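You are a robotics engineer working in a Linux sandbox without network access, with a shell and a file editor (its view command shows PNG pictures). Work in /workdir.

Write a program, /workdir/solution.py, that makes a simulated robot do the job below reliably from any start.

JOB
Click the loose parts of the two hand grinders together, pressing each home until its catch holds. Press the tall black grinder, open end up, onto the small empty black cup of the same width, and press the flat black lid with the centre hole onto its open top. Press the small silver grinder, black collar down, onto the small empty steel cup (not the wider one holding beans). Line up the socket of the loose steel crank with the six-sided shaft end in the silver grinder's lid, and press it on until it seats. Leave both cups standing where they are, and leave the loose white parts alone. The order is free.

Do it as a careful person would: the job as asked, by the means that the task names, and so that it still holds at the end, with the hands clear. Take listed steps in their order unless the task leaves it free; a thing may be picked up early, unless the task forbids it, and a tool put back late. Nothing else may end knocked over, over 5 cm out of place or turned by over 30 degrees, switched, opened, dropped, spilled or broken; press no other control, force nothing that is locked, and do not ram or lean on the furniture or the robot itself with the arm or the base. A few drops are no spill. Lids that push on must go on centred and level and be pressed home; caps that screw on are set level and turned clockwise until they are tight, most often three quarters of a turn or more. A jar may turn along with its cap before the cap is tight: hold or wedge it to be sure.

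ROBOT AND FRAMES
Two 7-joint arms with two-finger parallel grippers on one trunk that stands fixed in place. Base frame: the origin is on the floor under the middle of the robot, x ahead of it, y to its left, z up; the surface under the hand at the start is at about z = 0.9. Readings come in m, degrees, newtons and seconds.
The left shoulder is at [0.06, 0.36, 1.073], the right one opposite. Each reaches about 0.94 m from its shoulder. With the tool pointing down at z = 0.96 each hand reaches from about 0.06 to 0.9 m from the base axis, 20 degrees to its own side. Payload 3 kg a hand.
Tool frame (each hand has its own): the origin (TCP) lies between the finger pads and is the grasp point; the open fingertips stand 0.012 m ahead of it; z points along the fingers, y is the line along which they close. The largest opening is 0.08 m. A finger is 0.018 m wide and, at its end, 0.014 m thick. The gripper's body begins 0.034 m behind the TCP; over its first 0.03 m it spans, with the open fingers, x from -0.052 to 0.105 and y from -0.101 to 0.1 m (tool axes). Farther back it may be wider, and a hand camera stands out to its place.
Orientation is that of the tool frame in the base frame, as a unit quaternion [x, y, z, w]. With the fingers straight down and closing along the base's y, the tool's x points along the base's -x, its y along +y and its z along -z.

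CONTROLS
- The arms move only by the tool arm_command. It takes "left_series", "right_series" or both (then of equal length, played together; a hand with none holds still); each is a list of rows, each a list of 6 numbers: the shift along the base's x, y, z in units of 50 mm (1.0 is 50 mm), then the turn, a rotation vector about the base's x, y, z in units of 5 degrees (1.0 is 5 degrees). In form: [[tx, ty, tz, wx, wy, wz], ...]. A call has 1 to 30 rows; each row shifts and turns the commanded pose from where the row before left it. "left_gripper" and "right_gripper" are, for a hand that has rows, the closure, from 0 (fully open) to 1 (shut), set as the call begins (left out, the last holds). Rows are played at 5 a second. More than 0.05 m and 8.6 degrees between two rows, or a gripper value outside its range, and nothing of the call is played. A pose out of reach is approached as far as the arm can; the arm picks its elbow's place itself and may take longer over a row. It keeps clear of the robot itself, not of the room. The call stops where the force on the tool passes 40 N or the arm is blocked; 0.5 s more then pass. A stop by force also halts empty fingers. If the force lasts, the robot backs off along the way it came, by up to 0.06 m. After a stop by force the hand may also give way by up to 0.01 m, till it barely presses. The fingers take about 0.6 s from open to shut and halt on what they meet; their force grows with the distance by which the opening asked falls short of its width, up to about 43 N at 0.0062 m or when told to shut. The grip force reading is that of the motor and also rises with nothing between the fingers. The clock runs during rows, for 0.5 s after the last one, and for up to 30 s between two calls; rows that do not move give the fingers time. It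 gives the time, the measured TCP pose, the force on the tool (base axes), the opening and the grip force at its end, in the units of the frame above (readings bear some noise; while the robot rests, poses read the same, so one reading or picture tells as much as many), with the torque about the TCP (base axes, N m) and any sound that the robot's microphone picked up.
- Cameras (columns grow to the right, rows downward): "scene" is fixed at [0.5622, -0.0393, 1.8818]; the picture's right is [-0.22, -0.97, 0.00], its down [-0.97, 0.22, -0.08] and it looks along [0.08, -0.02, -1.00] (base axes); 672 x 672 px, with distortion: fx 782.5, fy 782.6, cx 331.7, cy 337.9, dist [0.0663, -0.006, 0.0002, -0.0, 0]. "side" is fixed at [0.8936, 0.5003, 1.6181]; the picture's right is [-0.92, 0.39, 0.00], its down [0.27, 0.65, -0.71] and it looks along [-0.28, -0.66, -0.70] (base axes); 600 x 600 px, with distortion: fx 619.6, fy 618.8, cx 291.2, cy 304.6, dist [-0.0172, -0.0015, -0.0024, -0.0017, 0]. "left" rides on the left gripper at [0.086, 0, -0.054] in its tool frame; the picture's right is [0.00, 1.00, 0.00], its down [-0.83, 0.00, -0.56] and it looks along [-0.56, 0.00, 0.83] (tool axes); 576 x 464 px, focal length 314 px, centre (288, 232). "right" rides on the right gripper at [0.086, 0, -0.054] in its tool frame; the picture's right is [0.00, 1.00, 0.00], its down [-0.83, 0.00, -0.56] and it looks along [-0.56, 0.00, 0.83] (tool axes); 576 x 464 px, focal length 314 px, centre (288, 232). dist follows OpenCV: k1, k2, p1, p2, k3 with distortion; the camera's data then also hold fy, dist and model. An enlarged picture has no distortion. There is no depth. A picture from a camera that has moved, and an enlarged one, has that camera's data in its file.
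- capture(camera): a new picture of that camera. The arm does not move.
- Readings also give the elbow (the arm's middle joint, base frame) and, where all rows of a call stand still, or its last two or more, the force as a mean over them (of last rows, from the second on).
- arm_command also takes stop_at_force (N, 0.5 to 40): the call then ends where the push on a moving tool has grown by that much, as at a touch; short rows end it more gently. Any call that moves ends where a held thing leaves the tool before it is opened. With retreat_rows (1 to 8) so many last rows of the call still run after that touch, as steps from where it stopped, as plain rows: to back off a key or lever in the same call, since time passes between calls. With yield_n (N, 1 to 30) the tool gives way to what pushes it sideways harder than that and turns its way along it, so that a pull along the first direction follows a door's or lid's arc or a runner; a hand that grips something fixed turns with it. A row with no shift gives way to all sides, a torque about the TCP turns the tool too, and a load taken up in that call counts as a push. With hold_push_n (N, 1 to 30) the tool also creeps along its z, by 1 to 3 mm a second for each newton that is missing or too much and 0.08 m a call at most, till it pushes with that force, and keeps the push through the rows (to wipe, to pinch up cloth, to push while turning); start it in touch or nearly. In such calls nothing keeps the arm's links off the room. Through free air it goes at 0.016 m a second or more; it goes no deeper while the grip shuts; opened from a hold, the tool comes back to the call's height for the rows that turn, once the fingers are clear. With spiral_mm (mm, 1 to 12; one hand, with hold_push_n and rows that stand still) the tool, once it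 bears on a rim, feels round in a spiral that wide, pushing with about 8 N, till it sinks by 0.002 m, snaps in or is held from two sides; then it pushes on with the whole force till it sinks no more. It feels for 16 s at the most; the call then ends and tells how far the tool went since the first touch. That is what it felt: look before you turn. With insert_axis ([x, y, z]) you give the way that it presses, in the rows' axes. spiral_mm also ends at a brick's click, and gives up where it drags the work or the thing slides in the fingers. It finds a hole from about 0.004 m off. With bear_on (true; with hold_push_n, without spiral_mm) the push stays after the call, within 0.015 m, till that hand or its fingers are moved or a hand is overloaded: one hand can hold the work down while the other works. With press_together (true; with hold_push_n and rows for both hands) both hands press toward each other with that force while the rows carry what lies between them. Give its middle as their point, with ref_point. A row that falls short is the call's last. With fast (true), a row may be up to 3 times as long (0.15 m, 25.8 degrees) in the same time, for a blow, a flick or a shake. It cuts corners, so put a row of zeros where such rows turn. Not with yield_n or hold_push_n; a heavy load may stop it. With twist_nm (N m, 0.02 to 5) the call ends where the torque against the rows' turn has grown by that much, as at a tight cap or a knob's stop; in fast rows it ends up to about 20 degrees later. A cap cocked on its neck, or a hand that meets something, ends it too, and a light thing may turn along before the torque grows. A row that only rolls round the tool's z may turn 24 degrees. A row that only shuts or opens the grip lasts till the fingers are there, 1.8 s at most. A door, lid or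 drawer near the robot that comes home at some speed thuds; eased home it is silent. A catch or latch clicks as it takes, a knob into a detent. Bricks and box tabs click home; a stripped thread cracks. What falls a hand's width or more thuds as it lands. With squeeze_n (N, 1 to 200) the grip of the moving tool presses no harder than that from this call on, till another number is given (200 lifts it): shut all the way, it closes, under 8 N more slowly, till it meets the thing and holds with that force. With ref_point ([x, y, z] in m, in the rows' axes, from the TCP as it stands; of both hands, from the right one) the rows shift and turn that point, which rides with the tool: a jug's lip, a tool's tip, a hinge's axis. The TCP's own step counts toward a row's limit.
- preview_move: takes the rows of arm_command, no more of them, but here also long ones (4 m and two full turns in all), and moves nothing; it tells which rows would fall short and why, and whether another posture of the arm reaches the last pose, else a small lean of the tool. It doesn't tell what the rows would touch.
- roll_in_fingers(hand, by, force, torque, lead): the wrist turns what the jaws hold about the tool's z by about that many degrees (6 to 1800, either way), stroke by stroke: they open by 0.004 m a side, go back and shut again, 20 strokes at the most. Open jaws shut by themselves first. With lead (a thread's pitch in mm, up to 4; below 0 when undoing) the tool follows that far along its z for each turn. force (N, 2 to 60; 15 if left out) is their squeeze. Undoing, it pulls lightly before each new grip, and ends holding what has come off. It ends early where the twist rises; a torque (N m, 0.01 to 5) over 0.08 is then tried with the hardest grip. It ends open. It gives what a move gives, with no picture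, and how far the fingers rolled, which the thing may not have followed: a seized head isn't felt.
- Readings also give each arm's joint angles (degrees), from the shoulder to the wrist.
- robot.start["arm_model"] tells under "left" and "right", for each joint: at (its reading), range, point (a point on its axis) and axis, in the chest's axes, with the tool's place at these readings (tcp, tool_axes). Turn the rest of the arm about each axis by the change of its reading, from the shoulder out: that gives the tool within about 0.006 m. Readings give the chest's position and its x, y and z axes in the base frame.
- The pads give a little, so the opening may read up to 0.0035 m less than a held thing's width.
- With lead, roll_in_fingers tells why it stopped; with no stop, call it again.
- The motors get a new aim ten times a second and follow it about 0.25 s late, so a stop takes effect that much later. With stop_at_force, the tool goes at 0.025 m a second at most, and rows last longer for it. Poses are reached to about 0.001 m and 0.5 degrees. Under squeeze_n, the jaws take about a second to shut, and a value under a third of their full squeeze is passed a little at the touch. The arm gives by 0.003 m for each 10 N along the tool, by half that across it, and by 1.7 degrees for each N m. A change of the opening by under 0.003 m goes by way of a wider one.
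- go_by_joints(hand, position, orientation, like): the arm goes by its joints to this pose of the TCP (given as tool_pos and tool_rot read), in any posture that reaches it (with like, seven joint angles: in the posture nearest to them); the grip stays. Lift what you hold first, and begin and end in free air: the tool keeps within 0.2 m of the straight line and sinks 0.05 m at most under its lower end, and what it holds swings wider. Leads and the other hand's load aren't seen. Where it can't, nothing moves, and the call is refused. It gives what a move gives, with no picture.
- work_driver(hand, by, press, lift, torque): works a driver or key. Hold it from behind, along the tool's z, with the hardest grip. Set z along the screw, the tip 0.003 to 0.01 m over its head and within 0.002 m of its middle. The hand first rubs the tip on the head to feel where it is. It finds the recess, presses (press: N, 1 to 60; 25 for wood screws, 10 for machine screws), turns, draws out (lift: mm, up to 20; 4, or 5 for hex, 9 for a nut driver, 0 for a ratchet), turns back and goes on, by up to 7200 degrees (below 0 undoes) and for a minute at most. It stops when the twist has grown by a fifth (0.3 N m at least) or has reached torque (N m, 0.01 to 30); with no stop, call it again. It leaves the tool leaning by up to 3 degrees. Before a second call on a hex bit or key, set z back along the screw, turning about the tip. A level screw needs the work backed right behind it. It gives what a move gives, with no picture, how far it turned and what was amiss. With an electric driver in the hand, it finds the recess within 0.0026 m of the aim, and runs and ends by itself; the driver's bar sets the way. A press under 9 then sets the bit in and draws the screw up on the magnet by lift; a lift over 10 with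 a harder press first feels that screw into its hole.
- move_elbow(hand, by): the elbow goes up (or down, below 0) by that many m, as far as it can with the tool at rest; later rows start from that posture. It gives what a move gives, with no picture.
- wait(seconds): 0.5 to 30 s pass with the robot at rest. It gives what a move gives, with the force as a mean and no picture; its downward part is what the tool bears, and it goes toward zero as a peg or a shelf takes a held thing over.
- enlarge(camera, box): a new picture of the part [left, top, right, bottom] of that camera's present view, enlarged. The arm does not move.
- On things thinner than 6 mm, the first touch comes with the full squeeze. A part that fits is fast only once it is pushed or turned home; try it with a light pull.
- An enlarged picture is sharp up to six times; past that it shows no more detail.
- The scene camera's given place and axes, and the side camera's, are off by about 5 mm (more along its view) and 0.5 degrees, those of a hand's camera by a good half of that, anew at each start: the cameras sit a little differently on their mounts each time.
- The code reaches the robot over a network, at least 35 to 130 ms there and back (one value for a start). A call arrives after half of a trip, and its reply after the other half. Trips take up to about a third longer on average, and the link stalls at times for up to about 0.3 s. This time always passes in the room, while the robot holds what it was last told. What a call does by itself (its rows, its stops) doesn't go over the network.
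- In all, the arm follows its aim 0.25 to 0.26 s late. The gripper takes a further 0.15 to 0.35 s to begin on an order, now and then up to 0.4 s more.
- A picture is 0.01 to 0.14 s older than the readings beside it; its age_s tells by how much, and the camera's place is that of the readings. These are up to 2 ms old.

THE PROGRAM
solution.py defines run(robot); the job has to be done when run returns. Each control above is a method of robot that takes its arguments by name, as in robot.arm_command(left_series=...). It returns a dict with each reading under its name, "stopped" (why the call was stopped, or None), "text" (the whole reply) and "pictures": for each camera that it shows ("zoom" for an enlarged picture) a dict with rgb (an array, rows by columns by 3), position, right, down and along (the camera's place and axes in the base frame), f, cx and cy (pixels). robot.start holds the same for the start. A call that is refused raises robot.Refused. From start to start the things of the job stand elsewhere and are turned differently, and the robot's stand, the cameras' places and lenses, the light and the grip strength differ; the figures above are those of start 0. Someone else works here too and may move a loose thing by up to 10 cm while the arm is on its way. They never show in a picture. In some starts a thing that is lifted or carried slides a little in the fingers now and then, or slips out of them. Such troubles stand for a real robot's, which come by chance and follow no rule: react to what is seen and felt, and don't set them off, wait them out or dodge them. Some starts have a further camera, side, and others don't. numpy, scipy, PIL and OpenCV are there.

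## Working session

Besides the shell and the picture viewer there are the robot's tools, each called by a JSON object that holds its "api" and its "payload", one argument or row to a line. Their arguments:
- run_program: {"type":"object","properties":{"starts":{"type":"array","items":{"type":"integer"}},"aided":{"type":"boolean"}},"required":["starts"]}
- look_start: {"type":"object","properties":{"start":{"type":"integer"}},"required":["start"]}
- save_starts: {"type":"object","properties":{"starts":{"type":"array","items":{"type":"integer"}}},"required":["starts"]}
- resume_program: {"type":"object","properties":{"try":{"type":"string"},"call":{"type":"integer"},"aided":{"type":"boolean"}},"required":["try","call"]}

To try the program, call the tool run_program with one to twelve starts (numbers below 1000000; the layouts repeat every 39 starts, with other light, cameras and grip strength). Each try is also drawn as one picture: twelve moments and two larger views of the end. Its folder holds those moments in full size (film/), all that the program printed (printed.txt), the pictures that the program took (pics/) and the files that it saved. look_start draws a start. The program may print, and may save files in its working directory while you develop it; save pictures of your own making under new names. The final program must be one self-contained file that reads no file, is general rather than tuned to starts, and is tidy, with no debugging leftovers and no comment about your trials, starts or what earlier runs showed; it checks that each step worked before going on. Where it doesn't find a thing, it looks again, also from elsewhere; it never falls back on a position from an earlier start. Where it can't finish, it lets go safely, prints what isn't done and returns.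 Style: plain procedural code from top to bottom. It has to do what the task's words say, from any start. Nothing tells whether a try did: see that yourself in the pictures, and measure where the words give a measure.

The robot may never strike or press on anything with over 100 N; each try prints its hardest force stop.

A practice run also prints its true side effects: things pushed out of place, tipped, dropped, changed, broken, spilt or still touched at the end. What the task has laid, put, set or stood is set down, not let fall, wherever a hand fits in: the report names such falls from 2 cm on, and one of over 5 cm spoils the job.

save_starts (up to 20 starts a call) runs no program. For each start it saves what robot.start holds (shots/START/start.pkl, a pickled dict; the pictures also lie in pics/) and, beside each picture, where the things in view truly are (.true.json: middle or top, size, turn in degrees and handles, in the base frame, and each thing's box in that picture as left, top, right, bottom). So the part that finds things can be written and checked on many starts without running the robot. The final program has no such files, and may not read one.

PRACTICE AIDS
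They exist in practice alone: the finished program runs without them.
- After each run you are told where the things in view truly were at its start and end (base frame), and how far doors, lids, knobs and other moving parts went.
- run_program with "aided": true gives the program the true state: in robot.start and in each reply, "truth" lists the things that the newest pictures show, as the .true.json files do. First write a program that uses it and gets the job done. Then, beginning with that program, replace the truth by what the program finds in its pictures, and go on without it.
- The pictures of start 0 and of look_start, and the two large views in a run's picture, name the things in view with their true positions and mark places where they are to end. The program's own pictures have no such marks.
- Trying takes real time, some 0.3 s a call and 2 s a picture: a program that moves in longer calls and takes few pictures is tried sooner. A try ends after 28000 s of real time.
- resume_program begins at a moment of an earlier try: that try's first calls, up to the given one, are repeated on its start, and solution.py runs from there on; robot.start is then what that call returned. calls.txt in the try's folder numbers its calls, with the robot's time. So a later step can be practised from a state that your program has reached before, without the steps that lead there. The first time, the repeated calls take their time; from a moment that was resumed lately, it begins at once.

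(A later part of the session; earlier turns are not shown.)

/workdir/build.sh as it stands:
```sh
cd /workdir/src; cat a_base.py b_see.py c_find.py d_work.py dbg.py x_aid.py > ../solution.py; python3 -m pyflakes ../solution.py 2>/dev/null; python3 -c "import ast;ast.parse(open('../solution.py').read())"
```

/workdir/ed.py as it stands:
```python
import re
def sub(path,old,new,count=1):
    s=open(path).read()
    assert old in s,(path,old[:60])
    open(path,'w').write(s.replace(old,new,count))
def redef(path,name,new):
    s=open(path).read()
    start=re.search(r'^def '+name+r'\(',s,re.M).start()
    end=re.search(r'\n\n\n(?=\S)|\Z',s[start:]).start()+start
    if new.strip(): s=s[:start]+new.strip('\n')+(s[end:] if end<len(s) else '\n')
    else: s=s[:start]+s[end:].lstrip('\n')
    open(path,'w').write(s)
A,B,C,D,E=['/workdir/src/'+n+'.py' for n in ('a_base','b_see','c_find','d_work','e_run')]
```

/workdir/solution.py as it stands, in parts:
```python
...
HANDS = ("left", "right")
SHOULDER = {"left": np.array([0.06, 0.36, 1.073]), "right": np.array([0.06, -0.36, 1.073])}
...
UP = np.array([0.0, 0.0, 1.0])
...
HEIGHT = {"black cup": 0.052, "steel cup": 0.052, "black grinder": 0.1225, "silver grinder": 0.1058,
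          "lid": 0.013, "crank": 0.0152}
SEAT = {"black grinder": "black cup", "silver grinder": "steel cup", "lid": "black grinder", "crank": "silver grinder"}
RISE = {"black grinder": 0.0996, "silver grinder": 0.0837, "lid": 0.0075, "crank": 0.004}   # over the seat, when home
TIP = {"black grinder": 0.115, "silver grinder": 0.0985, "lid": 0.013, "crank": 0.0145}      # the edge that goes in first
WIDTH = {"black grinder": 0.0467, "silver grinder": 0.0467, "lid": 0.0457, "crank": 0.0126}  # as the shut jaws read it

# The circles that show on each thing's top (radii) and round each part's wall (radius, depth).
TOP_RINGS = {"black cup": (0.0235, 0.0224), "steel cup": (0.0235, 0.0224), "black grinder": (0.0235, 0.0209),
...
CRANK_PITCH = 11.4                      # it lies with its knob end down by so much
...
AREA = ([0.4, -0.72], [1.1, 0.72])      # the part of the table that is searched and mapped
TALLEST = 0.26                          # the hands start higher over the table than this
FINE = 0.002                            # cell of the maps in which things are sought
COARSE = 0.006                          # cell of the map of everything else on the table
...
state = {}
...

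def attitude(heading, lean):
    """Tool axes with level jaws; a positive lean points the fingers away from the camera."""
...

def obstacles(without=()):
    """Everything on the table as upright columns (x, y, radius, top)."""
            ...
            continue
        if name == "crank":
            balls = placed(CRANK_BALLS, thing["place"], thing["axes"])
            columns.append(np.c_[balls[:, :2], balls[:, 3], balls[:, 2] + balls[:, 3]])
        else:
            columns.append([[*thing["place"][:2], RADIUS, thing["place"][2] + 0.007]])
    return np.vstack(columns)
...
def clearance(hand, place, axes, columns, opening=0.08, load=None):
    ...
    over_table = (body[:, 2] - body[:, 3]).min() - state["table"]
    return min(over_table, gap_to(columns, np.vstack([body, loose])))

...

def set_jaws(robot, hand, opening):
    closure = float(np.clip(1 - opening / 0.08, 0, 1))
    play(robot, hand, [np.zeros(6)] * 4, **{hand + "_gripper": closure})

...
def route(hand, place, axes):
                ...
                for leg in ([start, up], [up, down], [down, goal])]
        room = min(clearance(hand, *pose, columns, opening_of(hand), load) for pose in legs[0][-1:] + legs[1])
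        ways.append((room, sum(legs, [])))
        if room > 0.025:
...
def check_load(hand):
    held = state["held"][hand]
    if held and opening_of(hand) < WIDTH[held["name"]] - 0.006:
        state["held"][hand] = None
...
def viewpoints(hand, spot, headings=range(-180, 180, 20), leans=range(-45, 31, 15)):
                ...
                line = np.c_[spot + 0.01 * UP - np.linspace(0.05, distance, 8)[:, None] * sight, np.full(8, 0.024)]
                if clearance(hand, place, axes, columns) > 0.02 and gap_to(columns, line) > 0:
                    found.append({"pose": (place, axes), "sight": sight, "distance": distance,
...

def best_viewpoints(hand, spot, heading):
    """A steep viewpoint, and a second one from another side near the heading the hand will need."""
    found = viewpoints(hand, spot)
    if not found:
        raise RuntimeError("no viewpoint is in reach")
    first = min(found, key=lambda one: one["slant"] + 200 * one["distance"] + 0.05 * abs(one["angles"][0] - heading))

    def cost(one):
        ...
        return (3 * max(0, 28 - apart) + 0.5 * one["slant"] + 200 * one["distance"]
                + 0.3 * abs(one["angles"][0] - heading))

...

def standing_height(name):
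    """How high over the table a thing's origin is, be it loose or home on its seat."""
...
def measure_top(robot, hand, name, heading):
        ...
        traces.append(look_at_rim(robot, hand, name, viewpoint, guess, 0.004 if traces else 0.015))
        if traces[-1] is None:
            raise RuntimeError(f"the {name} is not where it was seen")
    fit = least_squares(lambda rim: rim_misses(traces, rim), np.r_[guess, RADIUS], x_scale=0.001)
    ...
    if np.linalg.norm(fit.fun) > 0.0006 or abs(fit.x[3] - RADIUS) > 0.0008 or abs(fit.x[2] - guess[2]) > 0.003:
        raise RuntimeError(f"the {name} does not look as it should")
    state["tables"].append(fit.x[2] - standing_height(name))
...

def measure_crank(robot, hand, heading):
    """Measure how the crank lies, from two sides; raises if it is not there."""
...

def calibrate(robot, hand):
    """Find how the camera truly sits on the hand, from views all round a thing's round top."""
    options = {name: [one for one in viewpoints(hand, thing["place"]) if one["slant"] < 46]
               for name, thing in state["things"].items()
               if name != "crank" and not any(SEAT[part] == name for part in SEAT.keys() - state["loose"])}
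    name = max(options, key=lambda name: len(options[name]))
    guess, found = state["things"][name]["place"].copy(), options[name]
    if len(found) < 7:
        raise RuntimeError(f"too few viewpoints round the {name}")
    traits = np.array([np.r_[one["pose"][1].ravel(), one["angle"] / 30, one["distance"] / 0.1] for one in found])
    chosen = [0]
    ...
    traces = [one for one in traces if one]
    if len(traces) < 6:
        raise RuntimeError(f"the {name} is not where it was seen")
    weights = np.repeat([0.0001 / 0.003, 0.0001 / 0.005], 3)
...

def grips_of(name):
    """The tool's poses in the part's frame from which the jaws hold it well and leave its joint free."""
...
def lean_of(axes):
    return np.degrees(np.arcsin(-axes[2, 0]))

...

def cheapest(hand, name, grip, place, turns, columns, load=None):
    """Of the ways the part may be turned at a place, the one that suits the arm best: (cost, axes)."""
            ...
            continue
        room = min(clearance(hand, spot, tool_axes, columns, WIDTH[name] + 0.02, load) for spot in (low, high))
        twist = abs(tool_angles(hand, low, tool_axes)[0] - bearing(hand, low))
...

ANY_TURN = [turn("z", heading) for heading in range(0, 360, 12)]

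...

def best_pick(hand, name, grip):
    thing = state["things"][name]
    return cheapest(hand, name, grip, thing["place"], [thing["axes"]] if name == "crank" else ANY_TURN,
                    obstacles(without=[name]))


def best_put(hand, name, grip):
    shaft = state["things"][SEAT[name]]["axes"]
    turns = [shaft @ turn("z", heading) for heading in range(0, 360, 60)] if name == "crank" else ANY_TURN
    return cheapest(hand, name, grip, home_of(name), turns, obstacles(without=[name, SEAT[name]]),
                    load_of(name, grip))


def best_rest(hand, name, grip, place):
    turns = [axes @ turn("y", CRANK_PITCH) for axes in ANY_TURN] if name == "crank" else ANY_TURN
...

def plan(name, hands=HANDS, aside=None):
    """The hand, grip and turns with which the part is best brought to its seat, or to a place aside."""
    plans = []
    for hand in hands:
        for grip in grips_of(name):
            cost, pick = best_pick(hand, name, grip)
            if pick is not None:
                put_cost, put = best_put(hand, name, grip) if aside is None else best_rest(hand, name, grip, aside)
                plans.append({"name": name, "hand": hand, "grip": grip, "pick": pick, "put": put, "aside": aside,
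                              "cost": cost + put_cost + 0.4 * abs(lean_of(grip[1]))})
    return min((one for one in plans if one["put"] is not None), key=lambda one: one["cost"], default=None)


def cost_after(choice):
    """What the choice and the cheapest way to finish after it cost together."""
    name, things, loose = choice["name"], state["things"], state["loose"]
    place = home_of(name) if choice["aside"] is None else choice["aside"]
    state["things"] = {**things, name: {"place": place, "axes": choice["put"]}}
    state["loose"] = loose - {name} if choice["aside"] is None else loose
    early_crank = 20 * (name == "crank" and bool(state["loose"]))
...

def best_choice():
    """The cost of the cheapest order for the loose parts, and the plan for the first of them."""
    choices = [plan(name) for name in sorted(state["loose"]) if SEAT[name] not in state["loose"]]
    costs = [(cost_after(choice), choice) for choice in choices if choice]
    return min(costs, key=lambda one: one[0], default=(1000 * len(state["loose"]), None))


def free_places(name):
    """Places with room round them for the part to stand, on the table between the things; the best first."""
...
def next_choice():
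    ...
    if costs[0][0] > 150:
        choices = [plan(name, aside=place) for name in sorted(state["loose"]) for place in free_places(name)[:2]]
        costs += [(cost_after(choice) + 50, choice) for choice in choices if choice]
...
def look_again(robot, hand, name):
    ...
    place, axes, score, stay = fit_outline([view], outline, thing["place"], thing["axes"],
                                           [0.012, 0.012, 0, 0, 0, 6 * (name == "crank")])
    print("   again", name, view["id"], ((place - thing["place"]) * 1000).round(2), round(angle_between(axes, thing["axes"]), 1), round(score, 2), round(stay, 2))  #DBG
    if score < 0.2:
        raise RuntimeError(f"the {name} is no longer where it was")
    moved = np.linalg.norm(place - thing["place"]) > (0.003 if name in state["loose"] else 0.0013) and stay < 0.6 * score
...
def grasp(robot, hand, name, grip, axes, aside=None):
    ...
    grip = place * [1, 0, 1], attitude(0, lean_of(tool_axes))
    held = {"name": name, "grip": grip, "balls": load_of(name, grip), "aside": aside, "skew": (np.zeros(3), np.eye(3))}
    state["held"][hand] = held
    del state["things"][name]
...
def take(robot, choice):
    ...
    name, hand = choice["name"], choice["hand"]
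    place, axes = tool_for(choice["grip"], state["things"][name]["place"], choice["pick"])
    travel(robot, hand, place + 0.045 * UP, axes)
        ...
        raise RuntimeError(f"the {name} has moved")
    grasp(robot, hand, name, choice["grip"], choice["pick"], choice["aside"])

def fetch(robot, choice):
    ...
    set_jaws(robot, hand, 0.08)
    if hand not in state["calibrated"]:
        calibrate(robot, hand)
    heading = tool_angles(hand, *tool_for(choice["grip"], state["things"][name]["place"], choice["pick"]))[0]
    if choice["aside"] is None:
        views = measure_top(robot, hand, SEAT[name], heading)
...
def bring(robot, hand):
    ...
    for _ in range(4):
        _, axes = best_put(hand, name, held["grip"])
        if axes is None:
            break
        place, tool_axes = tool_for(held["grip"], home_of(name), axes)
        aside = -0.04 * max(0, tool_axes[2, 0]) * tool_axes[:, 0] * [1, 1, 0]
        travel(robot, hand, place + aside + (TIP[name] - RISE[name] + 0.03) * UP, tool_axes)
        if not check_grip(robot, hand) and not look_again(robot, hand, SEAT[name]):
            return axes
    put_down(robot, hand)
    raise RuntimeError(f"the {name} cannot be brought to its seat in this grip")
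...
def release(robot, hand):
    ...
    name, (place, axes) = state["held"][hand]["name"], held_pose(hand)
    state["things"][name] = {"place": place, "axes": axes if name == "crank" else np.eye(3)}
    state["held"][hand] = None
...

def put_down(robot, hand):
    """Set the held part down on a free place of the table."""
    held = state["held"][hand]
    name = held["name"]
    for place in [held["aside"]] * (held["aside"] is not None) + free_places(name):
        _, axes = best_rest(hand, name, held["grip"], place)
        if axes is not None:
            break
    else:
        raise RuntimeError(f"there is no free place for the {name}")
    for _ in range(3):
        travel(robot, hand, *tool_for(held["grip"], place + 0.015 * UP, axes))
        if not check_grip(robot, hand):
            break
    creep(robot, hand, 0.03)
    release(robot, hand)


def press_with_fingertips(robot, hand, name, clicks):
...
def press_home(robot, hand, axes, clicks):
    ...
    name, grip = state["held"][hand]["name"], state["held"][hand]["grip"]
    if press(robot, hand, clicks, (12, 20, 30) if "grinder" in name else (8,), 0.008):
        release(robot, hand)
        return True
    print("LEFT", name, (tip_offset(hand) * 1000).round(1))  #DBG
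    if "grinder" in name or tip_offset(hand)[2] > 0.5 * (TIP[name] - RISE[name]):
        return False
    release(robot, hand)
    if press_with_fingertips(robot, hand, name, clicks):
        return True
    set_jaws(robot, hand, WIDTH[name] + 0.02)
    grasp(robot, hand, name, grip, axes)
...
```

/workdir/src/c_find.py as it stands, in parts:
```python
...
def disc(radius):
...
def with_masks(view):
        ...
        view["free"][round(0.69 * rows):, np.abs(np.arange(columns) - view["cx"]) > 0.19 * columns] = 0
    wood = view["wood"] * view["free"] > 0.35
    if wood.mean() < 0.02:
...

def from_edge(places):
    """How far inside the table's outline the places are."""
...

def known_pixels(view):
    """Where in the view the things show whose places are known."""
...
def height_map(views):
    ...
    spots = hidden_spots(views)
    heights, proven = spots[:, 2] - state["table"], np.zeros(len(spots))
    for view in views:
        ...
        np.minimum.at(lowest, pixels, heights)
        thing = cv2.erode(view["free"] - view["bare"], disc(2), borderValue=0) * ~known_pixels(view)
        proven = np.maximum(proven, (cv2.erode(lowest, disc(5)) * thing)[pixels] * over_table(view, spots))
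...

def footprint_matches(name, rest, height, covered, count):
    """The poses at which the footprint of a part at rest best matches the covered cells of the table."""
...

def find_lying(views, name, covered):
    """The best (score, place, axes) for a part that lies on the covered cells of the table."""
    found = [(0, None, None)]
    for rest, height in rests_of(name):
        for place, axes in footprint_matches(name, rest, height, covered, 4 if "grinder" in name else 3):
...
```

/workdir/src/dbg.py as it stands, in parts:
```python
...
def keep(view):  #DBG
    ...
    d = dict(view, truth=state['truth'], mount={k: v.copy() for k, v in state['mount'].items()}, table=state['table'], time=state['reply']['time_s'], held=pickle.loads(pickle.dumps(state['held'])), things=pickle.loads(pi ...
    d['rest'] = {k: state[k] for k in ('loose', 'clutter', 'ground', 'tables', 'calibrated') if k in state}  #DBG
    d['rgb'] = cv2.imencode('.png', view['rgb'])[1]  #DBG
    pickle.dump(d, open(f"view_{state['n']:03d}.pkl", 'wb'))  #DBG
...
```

View /workdir/v/m1.png

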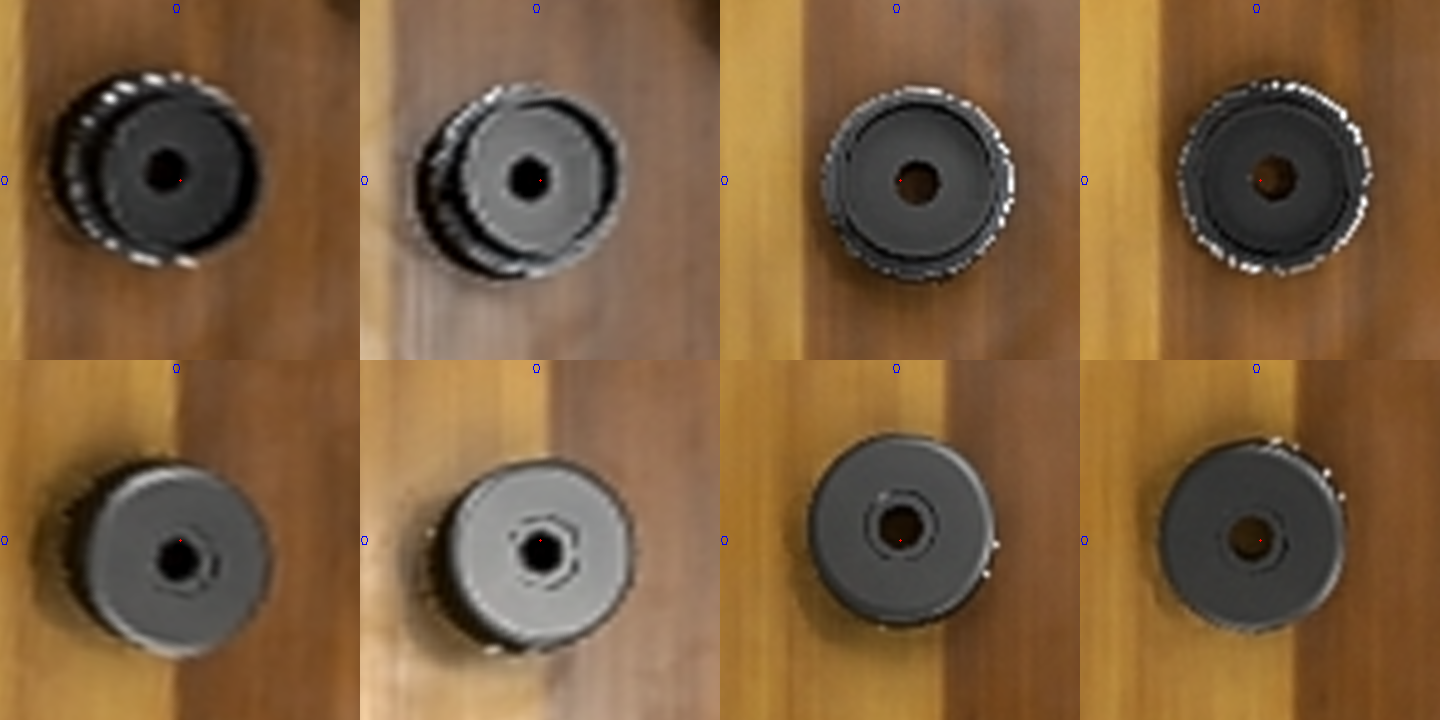

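```bash
cd /workdir; cp -r src src_old2; python3 - <<'EOF'
from ed import *
# ---- base
sub(A,'''# The circles that show''','''# How bright each top is against the wood.
SHADE = {"black cup": (0, 0.3), "steel cup": (0.3, 1), "lid": (0.3, 1), "silver grinder": (0.75, 9),
         "black grinder": (0, 0.75)}

# The circles that show''')
sub(A,'''TALLEST =''','''# Where the left hand looks at the table from: x, y, heading and lean. The right one mirrors it.
LOOKOUTS = ((0.5, 0.36, -10, -10), (0.56, 0.1, 0, -10), (0.76, 0.1, 180, -22), (0.76, 0.36, -170, -22))
TALLEST =''')
sub(A,'''def attitude(heading''','''def whim():
    """A small random cost that grows with the setbacks, so that what has failed is not just done again."""
    return min(state["setbacks"], 4) * state["random"].uniform()


def attitude(heading''')
sub(A,'''def obstacles(without=()):''','''def middle_of(name):
    return (balls_of(name)[:, :3].min(0) + balls_of(name)[:, :3].max(0)) / 2


def from_edge(places):
    """How far inside the table's outline the places are."""
    return -(places[..., :2] @ state["outline"][:, :2].T + state["outline"][:, 2]).max(-1)


def obstacles(without=()):''')
redef(C,'from_edge','')
redef(A,'gap_to','''
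def gaps_to(columns, balls):
    """Each ball's distance from the columns and from everything else that stands on the table."""
    cells = ((balls[:, :3] - [*AREA[0], state["table"]]) / COARSE).T[::-1]
    others = ndimage.map_coordinates(state["room"], cells, order=1, mode="nearest")
    aside = np.linalg.norm(balls[:, None, :2] - columns[:, :2], axis=2) - columns[:, 2]
    above = balls[:, None, 2] - columns[:, 3]
    things = np.hypot(np.maximum(aside, 0), np.maximum(above, 0)).min(1, initial=1)
    return np.minimum(things, others) - balls[:, 3]
''')
sub(A,"gap_to(columns, np.vstack([body, loose])))","gaps_to(columns, np.vstack([body, loose])).min())")
sub(B,"gap_to(columns, line) > 0","gaps_to(columns, line).min() > 0")
sub(A,'''        room = min(clearance(hand, *pose, columns, opening_of(hand), load) for pose in legs[0][-1:] + legs[1])
''','''        across = legs[0][-1:] + legs[1]
        room = min(clearance(hand, *pose, columns, opening_of(hand), load) for pose in across)
        if held:
            room = min(room, *((placed(load, *pose) @ [0, 0, 1, -1]).min() - state["table"] for pose in across))
''')
redef(A,'park','''
def rise(robot, hand):
    """Go straight up over everything that may stand on the table."""
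    place, axes = state["aim"][hand] = tool_pose(hand)
    if place[2] < state["table"] + TALLEST:
        line = poses_along(hand, [(place, axes), (np.r_[place[:2], state["table"] + TALLEST + 0.03], axes)], 0.02, 7)
        move(robot, hand, [(within_reach(hand, *pose), axes) for pose in line])


def park(robot, hand):
    """Bring the empty hand back to where it hides nothing and is out of the other one's way."""
    place = np.array([0.38, SHOULDER[hand][1], state["table"] + 0.35])
    if np.linalg.norm(tool_pose(hand)[0] - place) > 0.01:
        travel(robot, hand, place, attitude(0, 0))
''')
sub(A,'''def set_jaws(robot, hand, opening):
    closure = float(np.clip(1 - opening / 0.08, 0, 1))
    play(robot, hand, [np.zeros(6)] * 4, **{hand + "_gripper": closure})''','''def set_jaws(robot, hand, opening, squeeze=200):
    closure = float(np.clip(1 - opening / 0.08, 0, 1))
    play(robot, hand, [np.zeros(6)] * 4, squeeze_n=squeeze, **{hand + "_gripper": closure})''')
# ---- seeing
sub(B,'''    first = min(found, key=lambda one: one["slant"] + 200 * one["distance"] + 0.05 * abs(one["angles"][0] - heading))
''','''    first = min(found, key=lambda one: (one["slant"] + 200 * one["distance"] + 0.05 * abs(one["angles"][0] - heading)
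                                        + 5 * whim()))
''')
sub(B,"+ 0.3 * abs(one[\"angles\"][0] - heading))","+ 0.3 * abs(one[\"angles\"][0] - heading) + 5 * whim())")
sub(B,'''def best_viewpoints(hand, spot, heading):
    """A steep viewpoint, and a second one from another side near the heading the hand will need."""
    found = viewpoints(hand, spot)
''','''def best_viewpoints(hand, spot, heading, size=0):
    """A steep viewpoint, and a second one from another side near the heading the hand will need."""
    found = [one for one in viewpoints(hand, spot) if one["distance"] * np.radians(56 - one["angle"]) > size]
''')
redef(B,'measure_crank','''
def measure_lying(robot, hand, name, guesses, heading):
    """Look from two sides at a part that lies in about one of these poses; say whether it does, and note which."""
    def outline(eye):
        return edges_of(name, eye)

    points = np.vstack([placed(balls_of(name), *guess)[:, :3] for guess in guesses])
    views = []
    for viewpoint in best_viewpoints(hand, points.mean(0), heading, 0.05):
        travel(robot, hand, *viewpoint["pose"])
        views.append(close_up(robot, hand, points, 0.035))
    fits = []
    for place, axes in guesses:
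        for shift in (-0.015, 0, 0.015):
            ahead = shift * axes[:, 0 if name == "crank" else 2] * [1, 1, 0]
            fits.append(fit_outline(views, outline, place + ahead, axes, [0.012, 0.012, 0, 0, 0, 12]))
    place, axes, _, _ = max(fits, key=lambda fit: fit[2])
    place, axes, score, _ = fit_outline(views, outline, place, axes, [0.002, 0.002, 0.002, 0, 0, 1])
    print("   lying", name, views[0]["id"], (place * 1000).round(2), Rotation.from_matrix(axes).as_euler("ZYX", degrees=True).round(1), round(score, 2), np.round([fit[2] for fit in fits], 2))  #DBG
    if score > 0.45:
        state["things"][name] = {"place": place, "axes": axes}
    return score > 0.45
''')
sub(B,'''        if traces[-1] is None:
            raise RuntimeError(f"the {name} is not where it was seen")''','''        if traces[-1] is None:
            raise doubt(name, "is not where it was seen")''')
sub(B,'''raise RuntimeError(f"the {name} does not look as it should")''','''raise doubt(name, "does not look as it should")''')
sub(B,'''    if len(traces) < 6:
        raise RuntimeError(f"the {name} is not where it was seen")''','''    if len(traces) < 6:
        raise doubt(name, "is not where it was seen")''')
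sub(B,'''def standing_height(name):''','''def doubt(name, complaint):
    """Forget a thing's place, so that the next search prefers another; return the error to raise."""
    state["doubts"].append((name, state["things"].pop(name)["place"]))
    return RuntimeError(f"the {name} {complaint}")


def bare_tops():
    """The round things whose tops show."""
    hidden = [SEAT[part] for part in SEAT.keys() - state["loose"] - {"crank"}]
    return [name for name in SHADE if name not in hidden]


def standing_height(name):''')
sub(B,'''    options = {name: [one for one in viewpoints(hand, thing["place"]) if one["slant"] < 46]
               for name, thing in state["things"].items()
               if name != "crank" and not any(SEAT[part] == name for part in SEAT.keys() - state["loose"])}
    name = max(options, key=lambda name: len(options[name]))
    guess, found = state["things"][name]["place"].copy(), options[name]
    if len(found) < 7:
        raise RuntimeError(f"too few viewpoints round the {name}")
''','''    if hand in state["calibrated"]:
        return
    options = {name: [one for one in viewpoints(hand, state["things"][name]["place"]) if one["slant"] < 46]
               for name in bare_tops() if name in state["things"] and not is_fallen(name)
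               and (name != SEAT["crank"] or "crank" in state["loose"])}
    name = max(options, key=lambda name: len(options[name]) * (1 + 0.3 * whim()), default=None)
    if name is None or len(options[name]) < 7:
        raise RuntimeError("no round top can be seen from all sides")
    guess, found = state["things"][name]["place"].copy(), options[name]
''')
# ---- searching
redef(C,'footprint_matches','''
def footprint_matches(name, covered):
    """The poses of rest at which the part's footprint best matches the covered cells of the table; the best first."""
    offsets, matches = level_grid([-25 * COARSE] * 2, [25.5 * COARSE] * 2, 0, COARSE), []
    for index, (rest, height) in enumerate(rests_of(name)):
        cells = level_grid(*AREA, state["table"] + height, COARSE)
        for axes in [turn("z", heading) @ rest for heading in range(0, 360, 6)]:
            balls = placed(balls_of(name), np.zeros(3), axes)
            aside = (np.linalg.norm(offsets[..., None, :2] - balls[:, :2], axis=3) - balls[:, 3]).min(2)
            inside, around = aside < 0.002, np.abs(aside - 0.016) < 0.008
            match = cv2.filter2D(covered, -1, inside / inside.sum() - around / around.sum())
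            for row, column in np.argwhere((match > 0.35) & (match == cv2.dilate(match, disc(4)))):
                matches.append((match[row, column], cells[row, column], axes))
    poses = []
    for _, place, axes in sorted(matches, key=lambda match: -match[0]):
        if all(np.linalg.norm(place - other[0]) > 0.04 or angle_between(axes, other[1]) > 40 for other in poses):
            poses.append((place, axes))
    return poses
'''.replace("for index, (rest, height) in enumerate(rests_of(name)):","for rest, height in rests_of(name):"))
redef(C,'find_lying','''
def find_lying(robot, name, covered):
    """Look closely at the likeliest of the covered patches till the part is found lying on one."""
    guesses = [guess for guess in footprint_matches(name, covered.astype(np.float32))
               if min(np.linalg.norm(guess[0] - shoulder) for shoulder in SHOULDER.values()) < 1]
    for _ in range(3):
        if not guesses:
            return
        middles = np.array([place + axes @ middle_of(name) for place, axes in guesses])
        near = np.linalg.norm(middles - middles[0], axis=1) < 0.04
        hand = HANDS[int(middles[0, 1] < 0)]
        park(robot, HANDS[hand == "left"])
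        calibrate(robot, hand)
        poses = [guesses[index] for index in np.flatnonzero(near)[:8]]
        if viewpoints(hand, middles[0]) and measure_lying(robot, hand, name, poses, bearing(hand, middles[0])):
            return
        guesses = [guesses[index] for index in np.flatnonzero(~near)]


def find_top(views, name, earlier):
    """Find the thing's round top and note its place, and that of all that is joined to it."""
    score, shade = ring_map(views, standing_height(name))
    cells = level_grid(*AREA, state["table"] + standing_height(name), FINE)
    score[(shade < SHADE[name][0]) | (shade > SHADE[name][1])] *= 0.5
    for other, thing in state["things"].items():
        score[np.linalg.norm((cells - thing["place"])[..., :2], axis=2) < 0.04 * (other != "crank")] = 0
    ranked = score.copy()
    for other, place in state["doubts"]:
        ranked[np.linalg.norm(cells - place, axis=2) < 0.02 * (other == name)] *= 0.8
    best = np.unravel_index(np.argmax(ranked * (score > 0.3)), score.shape)
    print("   found", name, cells[best].round(3), score[best].round(2), shade[best].round(2))  #DBG
    if score[best] <= 0.3:
        return
    for part in stack_of(name):
        thing = earlier.get(part)
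        if not thing or np.linalg.norm(thing["place"][:2] - cells[best][:2]) > 0.008 or thing["axes"][2, 2] < 0.5:
            thing = {"place": np.r_[cells[best][:2], state["table"] + standing_height(part)],
                     "axes": thing["axes"] if thing and part == "crank" else np.eye(3)}
        state["things"][part] = thing


def stack_of(name):
    """The thing and all that is joined to it."""
    stack = {name}
    for part in 2 * list(SEAT.keys() - state["loose"]):
        if stack & {part, SEAT[part]}:
            stack |= {part, SEAT[part]}
    return stack


def map_room(heights):
    """Note for every spot over the table how far it is from what the height map shows."""
    levels = np.arange(0, TALLEST + 0.12, COARSE)[:, None, None]
    free = levels >= heights * ndimage.binary_opening(heights > 0, np.ones((2, 2)))
    free[0, 0, 0] = False
    state["room"] = (ndimage.distance_transform_edt(free) - 0.5) * COARSE


def look_from(robot, hand, poses):
    views = []
    for place, axes in poses:
        place = place + 0.01 * whim() * state["random"].uniform(-1, 1, 3) * [1, 1, 0]
        travel(robot, hand, within_reach(hand, place, axes), axes)
        views.append(capture(robot, hand))
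    return views


def survey(robot):
    """Find the things of the job, however they lie, and map what else stands on the table."""
    for hand in HANDS:
        if np.linalg.norm(tool_pose(hand)[0][:2] - SHOULDER[hand][:2]) > 0.34:
            rise(robot, hand)
    for hand in HANDS:
        park(robot, hand)
    views = [capture(robot, camera) for camera in state["lens"] if camera not in HANDS]
    for hand, side in zip(HANDS, (1, -1)):
        set_jaws(robot, hand, 0.08)
        views += look_from(robot, hand, [(np.array([x, side * y, state["table"] + 0.345]), attitude(side * heading, lean))
                                         for x, y, heading, lean in LOOKOUTS])
        park(robot, hand)
    views = [view for view in map(with_masks, views) if view]
    state["outline"] = table_outline(views)
    earlier, state["things"] = state["things"], {}
    for name in bare_tops():
        find_top(views, name, earlier)
    heights = unexplained(height_map(views))
    map_room(heights)
    for name in ("black grinder", "silver grinder", "crank"):
        if name in state["loose"] and name not in state["things"]:
            find_lying(robot, name, (heights > 0) & ~state["clutter"])
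            heights = unexplained(heights)
            map_room(heights)
    if len(state["things"]) == len(HEIGHT):
        state["clutter"] = heights > 0


def follow_seat(robot, hand):
    """Look for the seat of the held part round its last place; say whether it was found."""
    name = SEAT[state["held"][hand]["name"]]
    rise(robot, hand)
    place = np.r_[tool_pose(hand)[0][:2], state["table"] + TALLEST + 0.06]
    axes = attitude(tool_angles(hand, *tool_pose(hand))[0], -10)
    views = look_from(robot, hand, [(place + axes @ [0, side, 0], axes) for side in (-0.07, 0, 0.07)])
    for view in views:
        view["hidden"] = placed(state["held"][hand]["balls"], *view["tool"])
    earlier = {part: state["things"].pop(part, None) for part in stack_of(name)}
    find_top([view for view in map(with_masks, views) if view], name, earlier)
    return name in state["things"]
''')
redef(C,'known_pixels','''
def pixels_of(view, balls):
    """Where in the view the balls show."""
    mask, eye = np.zeros(view["wood"].shape, np.uint8), camera_of(view)[0]
    for ball in balls:
        radius = 1.3 * (ball[3] + slack(view)) * view["f"] / np.linalg.norm(ball[:3] - eye)
        cv2.circle(mask, np.clip(project(view, ball[:3]), -999, 9999).astype(int).tolist(), round(radius), 1, -1)
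    return mask > 0
''')
sub(C,"* ~known_pixels(view)","* ~pixels_of(view, known)")
sub(C,'''    heights, proven = spots''','''    known = [ball for name, thing in state["things"].items()
             for ball in placed(balls_of(name), thing["place"], thing["axes"])]
    heights, proven = spots''')
sub(C,'''    wood = view["wood"] * view["free"] > 0.35''','''    if "hidden" in view:
        view["free"][round(0.69 * rows):] = view["free"][pixels_of(view, view["hidden"])] = 0
    wood = view["wood"] * view["free"] > 0.35''')
# ---- planning
redef(D,'grips_of','''
def grips_of(name, aside):
    """The tool's poses in the part's frame from which the jaws hold it well and leave its joint free."""
    if "grinder" in name and is_fallen(name) and aside:
        return [(-depth * UP, attitude(0, lean)) for depth in (0.015, 0.045, 0.075) for lean in (75, 90, 105, 120)]
    if "grinder" in name:
        return [(-0.018 * UP, attitude(0, lean)) for lean in (range(45, 66, 5) if is_fallen(name) else range(0, 36, 5))]
    if is_fallen(name):
        return []
    target, leans = ([0, 0, -0.0068], range(-45, 16, 5)) if name == "lid" else ([0.002, 0, -0.0055], range(-25, 41, 5))
    return [(target - attitude(0, lean) @ fingertip(lean, 0.002), attitude(0, lean)) for lean in leans]
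''')
sub(D,"np.degrees(np.arcsin(-axes[2, 0]))","np.degrees(np.arctan2(-axes[2, 0], -axes[2, 2]))")
redef(D,'cheapest','''
def cheapest(hand, name, grip, poses, columns, load=None):
    """Of the poses that the part may have, the one that suits the arm best: (cost, pose)."""
    best = (np.inf, None)
    for pose in poses:
        low, axes = tool_for(grip, *pose)
        high = low + 0.045 * UP
        if not in_reach(hand, high, axes) or not in_reach(hand, low, axes):
            continue
        room = min(clearance(hand, spot, axes, columns, WIDTH[name] + 0.02, load) for spot in (low, high))
        twist = abs(tool_angles(hand, low, axes)[0] - bearing(hand, low))
        cost = 3000 * max(0, 0.025 - room) + 0.03 * twist + 300 * max(0, stretch(hand, high, axes) - 0.66) + whim()
        if room > 0.003 and cost < best[0]:
            best = (cost, pose)
    return best
''')
redef(D,'best_pick','''
def best_pick(hand, name, grip):
    place, axes = state["things"][name]["place"], state["things"][name]["axes"]
    turns = [axes] if name == "crank" or abs(axes[2, 2]) < 0.5 else [heading @ axes for heading in ANY_TURN]
    return cheapest(hand, name, grip, [(place, axes) for axes in turns], obstacles(without=[name]))
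''')
redef(D,'best_put','''
def best_put(hand, name, grip):
    shaft = state["things"][SEAT[name]]["axes"]
    turns = [shaft @ turn("z", heading) for heading in range(0, 360, 60)] if name == "crank" else ANY_TURN
    return cheapest(hand, name, grip, [(home_of(name), axes) for axes in turns],
                    obstacles(without=[name, SEAT[name]]), load_of(name, grip))
''')
redef(D,'best_rest','''
def best_rest(hand, name, grip, spot, lying):
    """The best pose for the part on the table, its middle at the spot; a lying grinder gets its top to the arm."""
    rest, height = rests_of(name)[0] if lying or name == "crank" else (np.eye(3), HEIGHT[name])
    poses = [(np.r_[spot - (axes @ middle_of(name))[:2], state["table"] + height], axes) for axes in ANY_TURN @ rest
             if not lying or axes[:2, 2] @ (SHOULDER[hand][:2] - spot) > 0.7 * np.linalg.norm(SHOULDER[hand][:2] - spot)]
    return cheapest(hand, name, grip, poses, obstacles(without=[name]), load_of(name, grip))
''')
sub(D,'ANY_TURN = [turn("z", heading) for heading in range(0, 360, 12)]','ANY_TURN = np.array([turn("z", heading) for heading in range(0, 360, 12)])')
redef(D,'plan','''
def plan(name, hands=HANDS, aside=None):
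    """The hand, grip and poses with which the part is best brought to its seat, or to a spot aside."""
    plans = []
    for hand in hands:
        for grip in grips_of(name, aside is not None):
            cost, pick = best_pick(hand, name, grip)
            if pick is None:
                continue
            put_cost, put = (best_put(hand, name, grip) if aside is None
                             else best_rest(hand, name, grip, aside, is_fallen(name)))
            lean = lean_of(grip[1]) if aside is None else lean_of(pick[1] @ grip[1])
            if put is not None:
                plans.append({"name": name, "hand": hand, "grip": grip, "pick": pick, "put": put, "aside": aside,
                              "cost": cost + put_cost + 0.4 * abs(lean)})
    return min(plans, key=lambda one: one["cost"], default=None)
''')
sub(D,'''    place = home_of(name) if choice["aside"] is None else choice["aside"]
    state["things"] = {**things, name: {"place": place, "axes": choice["put"]}}
''','''    state["things"] = {**things, name: dict(zip(("place", "axes"), choice["put"]))}
''')
sub(D,'''    choices = [plan(name) for name in sorted(state["loose"]) if SEAT[name] not in state["loose"]]''','''    choices = [plan(name) for name in open_jobs() if SEAT[name] not in state["loose"]]''')
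sub(D,'''default=(1000 * len(state["loose"]), None))''','''default=(1000 * len(open_jobs()), None))''')
sub(D,'''def best_choice():''','''def open_jobs():
    """The loose parts whose places, and whose seats' places, are known."""
    return [name for name in sorted(state["loose"]) if name in state["things"] and SEAT[name] in state["things"]]


def best_choice():''')
redef(D,'free_places','''
def free_places(name, near):
    """Spots on the table with room round them for the part; the best first."""
    spots = level_grid(*AREA, state["table"], 0.02).reshape(-1, 3)
    room = np.minimum(gaps_to(obstacles(without=[name]), np.c_[spots, np.zeros(len(spots))]), from_edge(spots) - 0.03)
    reach = np.min([np.linalg.norm(spots - shoulder, axis=1) for shoulder in SHOULDER.values()], 0)
    worth = np.minimum(room, 0.12) - 0.1 * np.linalg.norm((spots - near)[:, :2], axis=1) - np.maximum(reach - 0.75, 0)
    places = []
    for spot in spots[np.argsort(-worth)[:200], :2]:
        if all(np.linalg.norm(spot - place) > 0.08 for place in places):
            places.append(spot)
    return places
''')
sub(D,'''        choices = [plan(name, aside=place) for name in sorted(state["loose"]) for place in free_places(name)[:2]]''','''        choices = [plan(name, aside=spot) for name in open_jobs()
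                   for spot in free_places(name, state["things"][name]["place"])[:2]]''')
sub(D,'''        raise RuntimeError(f"the {name} is no longer where it was")''','''        raise doubt(name, "is no longer where it was")''')
sub(D,'''[0.012, 0.012, 0, 0, 0, 6 * (name == "crank")])''','''[0.012, 0.012, 0, 0, 0, 6 * (name == "crank" or is_fallen(name))])''')
sub(D,'''    held = {"name": name, "grip": grip, "balls": load_of(name, grip), "aside": aside, "skew": (np.zeros(3), np.eye(3))}
''','''    held = {"name": name, "grip": grip, "balls": load_of(name, grip), "aside": aside, "lying": is_fallen(name),
            "skew": (np.zeros(3), np.eye(3))}
''')
sub(D,'''    place, axes = tool_for(choice["grip"], state["things"][name]["place"], choice["pick"])''','''    place, axes = tool_for(choice["grip"], *choice["pick"])''')
sub(D,'''choice["grip"], choice["pick"], choice["aside"])''','''choice["grip"], choice["pick"][1], choice["aside"])''')
sub(D,'''    if hand not in state["calibrated"]:
        calibrate(robot, hand)
    heading = tool_angles(hand, *tool_for(choice["grip"], state["things"][name]["place"], choice["pick"]))[0]
''','''    calibrate(robot, hand)
    heading = tool_angles(hand, *tool_for(choice["grip"], *choice["pick"]))[0]
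''')
sub(D,'''    if name == "crank":
        measure_crank(robot, hand, heading)
    else:
        measure_top(robot, hand, name, heading)
''','''    if name != "crank" and not is_fallen(name):
        measure_top(robot, hand, name, heading)
    elif not measure_lying(robot, hand, name, [choice["pick"]], heading):
        raise doubt(name, "is not where it was seen")
''')
sub(D,'''        _, axes = best_put(hand, name, held["grip"])
        if axes is None:
            break
        place, tool_axes = tool_for(held["grip"], home_of(name), axes)
        aside = -0.04 * max(0, tool_axes[2, 0]) * tool_axes[:, 0] * [1, 1, 0]
        travel(robot, hand, place + aside + (TIP[name] - RISE[name] + 0.03) * UP, tool_axes)
        if not check_grip(robot, hand) and not look_again(robot, hand, SEAT[name]):
            return axes
''','''        _, pose = best_put(hand, name, held["grip"])
        if pose is None:
            break
        place, axes = tool_for(held["grip"], *pose)
        ahead = np.cross(axes[:, 1], UP) * (0.0005 * max(0, -lean_of(axes)) - 0.0025 * max(0, lean_of(axes) - 35))
        travel(robot, hand, place + ahead + (TIP[name] - RISE[name] + 0.03) * UP, axes)
        if not check_grip(robot, hand) and not look_again(robot, hand, SEAT[name]):
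            return pose[1]
''')
sub(D,'''"axes": axes if name == "crank" else np.eye(3)}''','''"axes": axes if name == "crank" or axes[2, 2] < 0.5 else np.eye(3)}''')
redef(D,'put_down','''
def put_down(robot, hand):
    """Set the held part down on a free place of the table."""
    held = state["held"][hand]
    name = held["name"]
    for spot in [held["aside"]] * (held["aside"] is not None) + free_places(name, tool_pose(hand)[0]):
        _, pose = best_rest(hand, name, held["grip"], spot, held["lying"])
        if pose is not None:
            break
    else:
        raise RuntimeError(f"there is no free place for the {name}")
    for _ in range(3):
        travel(robot, hand, *tool_for(held["grip"], pose[0] + 0.03 * UP, pose[1]))
        if not check_grip(robot, hand):
            break
    creep(robot, hand, 0.06)
    release(robot, hand)
''')
sub(D,'''    if press(robot, hand, clicks, (12, 20, 30) if "grinder" in name else (8,), 0.008):
        release(robot, hand)
        return True
    print("LEFT", name, (tip_offset(hand) * 1000).round(1))  #DBG
    if "grinder" in name or tip_offset(hand)[2] > 0.5 * (TIP[name] - RISE[name]):
        return False
    release(robot, hand)
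    if press_with_fingertips(robot, hand, name, clicks):
        return True
''','''    clicked = press(robot, hand, clicks, (12, 20, 30) if "grinder" in name else (8,), 0.008)
    print("LEFT", name, (tip_offset(hand) * 1000).round(1))  #DBG
    if not clicked and ("grinder" in name or tip_offset(hand)[2] > 0.5 * (TIP[name] - RISE[name])):
        return False
    release(robot, hand)
    if "grinder" in name or press_with_fingertips(robot, hand, name, clicks):
        return True
''')
open(D,'a').write('''

# ---------------------------------------------------------------- righting a fallen crank or lid

def righting_plan(name):
    """The hand, the tool's pose to pinch a fallen crank's knob or an upturned lid, and its pose with that upright."""
    place, axes = state["things"][name]["place"], state["things"][name]["axes"]
    pinch = place + axes @ (KNOB + 0.004 * UP if name == "crank" else np.zeros(3))
    heading = np.degrees(np.arctan2(axes[1, 2], axes[0, 2])) if name == "crank" else 0
    upright = (KNOB, attitude(180, 30 - CRANK_PITCH)) if name == "crank" else (0.004 * UP, attitude(0, 30))
    plans = []
    for hand in HANDS:
        picks = []
        for lean in range(-45, 1, 5):
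            tool_axes = attitude(heading, lean)
            low = np.r_[pinch[:2], state["table"] + 0.001 - tool_axes[2] @ fingertip(2 * lean, 0)]
            grip = grip_on((low + (name == "lid") * np.array([0.006, 0, 0]) * np.sin(np.radians(-lean)), tool_axes),
                           place, axes)
            cost, pose = best_pick(hand, name, grip, 0.012 * (name == "crank"))
            if pose is not None:
                picks.append((cost + 2 * lean, tool_for(grip, *pose)))
        for spot in free_places(name, place)[:4] if picks else []:
            cost, pose = best_rest(hand, name, upright, spot, False)
            if pose is not None:
                pick_cost, pick = min(picks, key=lambda one: one[0])
                plans.append((pick_cost + cost + 50 * np.linalg.norm(spot - place[:2]), hand, pick, tool_for(upright, *pose)))
    return min(plans, key=lambda one: one[0], default=[None])[1:]


def set_upright(robot, name):
    """Pinch the part lightly, tip it up and drag it down over the table, so that it swings round between the pads."""
    found = righting_plan(name)
    if not found:
        return
    hand, pick, (place, axes) = found
    park(robot, HANDS[hand == "left"])
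    travel(robot, hand, pick[0] + 0.045 * UP, pick[1])
    width = KNOB_SIZE[0] if name == "crank" else WIDTH[name]
    set_jaws(robot, hand, width + 0.016)
    if look_again(robot, hand, name) or lower(robot, hand, 0.045, 6, step=0.005):
        raise RuntimeError(f"the {name} is not as it was seen")
    set_jaws(robot, hand, 0, squeeze=12)
    del state["things"][name]
    hanging, start = (0.125, 0.12) if name == "crank" else (0.045, 0.05)
    back = np.cross(UP, axes[:, 1])
    lift(robot, hand, hanging - 0.015)
    state["held"][hand] = {"name": name, "balls": np.array([[0, 0, 0, hanging - 0.028]]), "width": width - 0.008}
    try:
        travel(robot, hand, np.r_[(place - start * back)[:2], state["table"] + hanging], axes)
        for _ in range(20):
            if tool_pose(hand)[0][2] < place[2] + 0.003:
                break
            play(robot, hand, [np.r_[0.0016 * back, 0, 0, 0]] * 5, hold_push_n=4, insert_axis=[0, 0, -1])
    finally:
        state["held"][hand] = None
        set_jaws(robot, hand, width + 0.016)
    raise RuntimeError(f"the {name} has been turned over and has to be found again")
''')
open(E,'w').write('''

# ---------------------------------------------------------------- the job

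def begin(robot):
    shape = level_grid(*AREA, 0, COARSE).shape[:2]
    state.update(reply=robot.start, lens=robot.start["pictures"], clicks=0, table=0.9, tables=[], things={},
                 loose=set(SEAT), held=dict.fromkeys(HANDS), mount={hand: np.zeros(6) for hand in HANDS},
                 calibrated=set(), clutter=np.zeros(shape, bool), doubts=[], setbacks=0,
                 random=np.random.default_rng(0))
    state["aim"] = {hand: tool_pose(hand) for hand in HANDS}
    map_room(np.zeros(shape))


def holding_hand():
    return next((hand for hand in HANDS if state["held"][hand]), None)


def work(robot):
    """Find the things and join them; raises at the first step that does not work."""
    hand = holding_hand()
    if hand and follow_seat(robot, hand) and state["held"][hand]["aside"] is None:
        fit_in(robot, hand)
    elif hand:
        put_down(robot, hand)
    survey(robot)
    for name in open_jobs():
        if "grinder" not in name and is_fallen(name):
            set_upright(robot, name)
    for _ in range(8):
        if not state["loose"]:
            return
        choice = next_choice()
        fetch(robot, choice)
        (fit_in if choice["aside"] is None else put_down)(robot, choice["hand"])
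    raise RuntimeError("the parts were only moved about")


def finish(robot):
    """Let go of what is still held, bring both hands clear, and tell what is not done."""
    for hand in HANDS:
        try:
            if state["held"][hand]:
                put_down(robot, hand)
        except (RuntimeError, robot.Refused) as trouble:
            print(trouble)
        if state["held"][hand]:
            lower(robot, hand, tool_pose(hand)[0][2] - state["table"], 4, step=0.005)
            release(robot, hand)
        try:
            rise(robot, hand)
            park(robot, hand)
        except (RuntimeError, robot.Refused) as trouble:
            print(trouble)
    for name in sorted(state["loose"]):
        print(f"not done: the {name} is not on the {SEAT[name]}")


def run(robot):
    begin(robot)
    while state["loose"] and state["setbacks"] < 8:
        try:
            work(robot)
        except (RuntimeError, robot.Refused) as trouble:
            print("ERR", trouble)
            state["setbacks"] += 1
    finish(robot)
    capture(robot, "scene"); print("END", state["loose"], state["setbacks"], state["clicks"], " " * 3000)  #DBG
''')
sub(A,'''opening_of(hand) < WIDTH[held["name"]] - 0.006''','''opening_of(hand) < held["width"] - 0.006''')
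sub(D,'''"lying": is_fallen(name),
            "skew"''','''"lying": is_fallen(name),
            "width": WIDTH[name], "skew"''')
sub(D,"def best_pick(hand, name, grip):","def best_pick(hand, name, grip, wider=0):")
sub(D,"for axes in turns], obstacles(without=[name]))","for axes in turns], obstacles(without=[name]), wider=wider)")
sub(D,"def cheapest(hand, name, grip, poses, columns, load=None):","def cheapest(hand, name, grip, poses, columns, load=None, wider=0):")
sub(D,"WIDTH[name] + 0.02, load) for spot","WIDTH[name] + 0.02 + wider, load) for spot")
sub('src/dbg.py',"('loose', 'clutter', 'ground', 'tables', 'calibrated')","('loose', 'clutter', 'outline', 'tables', 'calibrated', 'doubts', 'setbacks')")
sub('src/dbg.py',"    d['rgb'] =","    d['rest']['heights'] = (state['room'] < 0).sum(0).astype(np.uint8)  #DBG\n    d['rgb'] =")
EOF
sed -i 's/dbg.py x_aid.py/e_run.py dbg.py/' build.sh; sh build.sh; python3 - <<'EOF'
import ast,builtins
t=ast.parse(open('solution.py').read())
names={n.id for n in ast.walk(t) if isinstance(n,ast.Name) and isinstance(n.ctx,ast.Load)}
d={n.id for n in ast.walk(t) if isinstance(n,ast.Name) and isinstance(n.ctx,ast.Store)}|{n.name for n in ast.walk(t) if isinstance(n,(ast.FunctionDef,ast.ExceptHandler))}|{n.arg for n in ast.walk(t) if isinstance(n,ast.arg)}|{(a.asname or a.name) for n in ast.walk(t) if isinstance(n,(ast.Import,ast.ImportFrom)) for a in n.names}|set(dir(builtins))
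print(names-d)
EOF
```

```text
set()
```

{"api": "run_program", "payload": {
  "starts": [0]
}}

```text
start 0: the program ran to its end; ended at 478 s after 228 calls; force stops 0; side effects: none; picture: runs/023_start0/film.png
truly, at the start (base frame, m): tall grinder catch cup middle [0.684, 0.136, 0.926], turned -163.0 degrees; tall coffee grinder middle [0.81, -0.04, 0.973], turned 90.0 degrees; small grinder catch cup middle [0.723, -0.033, 0.926], turned 100.0 degrees; small grinder hex drive middle [0.79, -0.3, 0.998], turned 90.0 degrees; plunger middle [0.699, 0.405, 1.023], turned 110.0 degrees; coffee press middle [0.69, 0.43, 0.986], turned 110.0 degrees; tall grinder lid middle [0.77, 0.23, 0.906], turned 90.0 degrees; small grinder lid middle [0.79, -0.3, 1.0], turned 90.0 degrees; small grinder crank handle middle [0.66, -0.181, 0.902], turned 90.0 degrees; small grinder crank knob middle [0.66, -0.13, 0.923], turned to -0.0 degrees (shut 0.0, open 360.0); small coffee grinder middle [0.79, -0.3, 0.961], turned 90.0 degrees; tall grinder shaft middle [0.81, -0.04, 0.957], turned to -0.0 degrees (shut 0.0, open 360.0); tall grinder ring burr middle [0.81, -0.04, 0.918], turned 90.0 degrees; kitchen scale middle [0.99, 0.31, 0.909], turned 90.0 degrees
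truly, at the end (base frame, m): tall grinder catch cup middle [0.684, 0.136, 0.926], turned -163.0 degrees; tall coffee grinder middle [0.684, 0.136, 1.002], turned 102.0 degrees; small grinder catch cup middle [0.723, -0.033, 0.926], turned 100.0 degrees; small grinder hex drive middle [0.723, -0.033, 1.027], turned 110.0 degrees; plunger middle [0.699, 0.405, 1.023], turned 110.0 degrees; tall grinder lid middle [0.684, 0.136, 1.054], turned 101.0 degrees; coffee press middle [0.69, 0.43, 0.986], turned 110.0 degrees
truly, parts that move: small grinder crank knob turns from 0 (shut) to 360 (open) degrees: -0 at the start, -0 to -0 on the way, -0 at the end; tall grinder shaft turns from 0 (shut) to 360 (open) degrees: -0 at the start, -0 to -0 on the way, 0 at the end; small grinder shaft turns from 0 (shut) to 360 (open) degrees: -0 at the start, -0 to -0 on the way, -0 at the end
```

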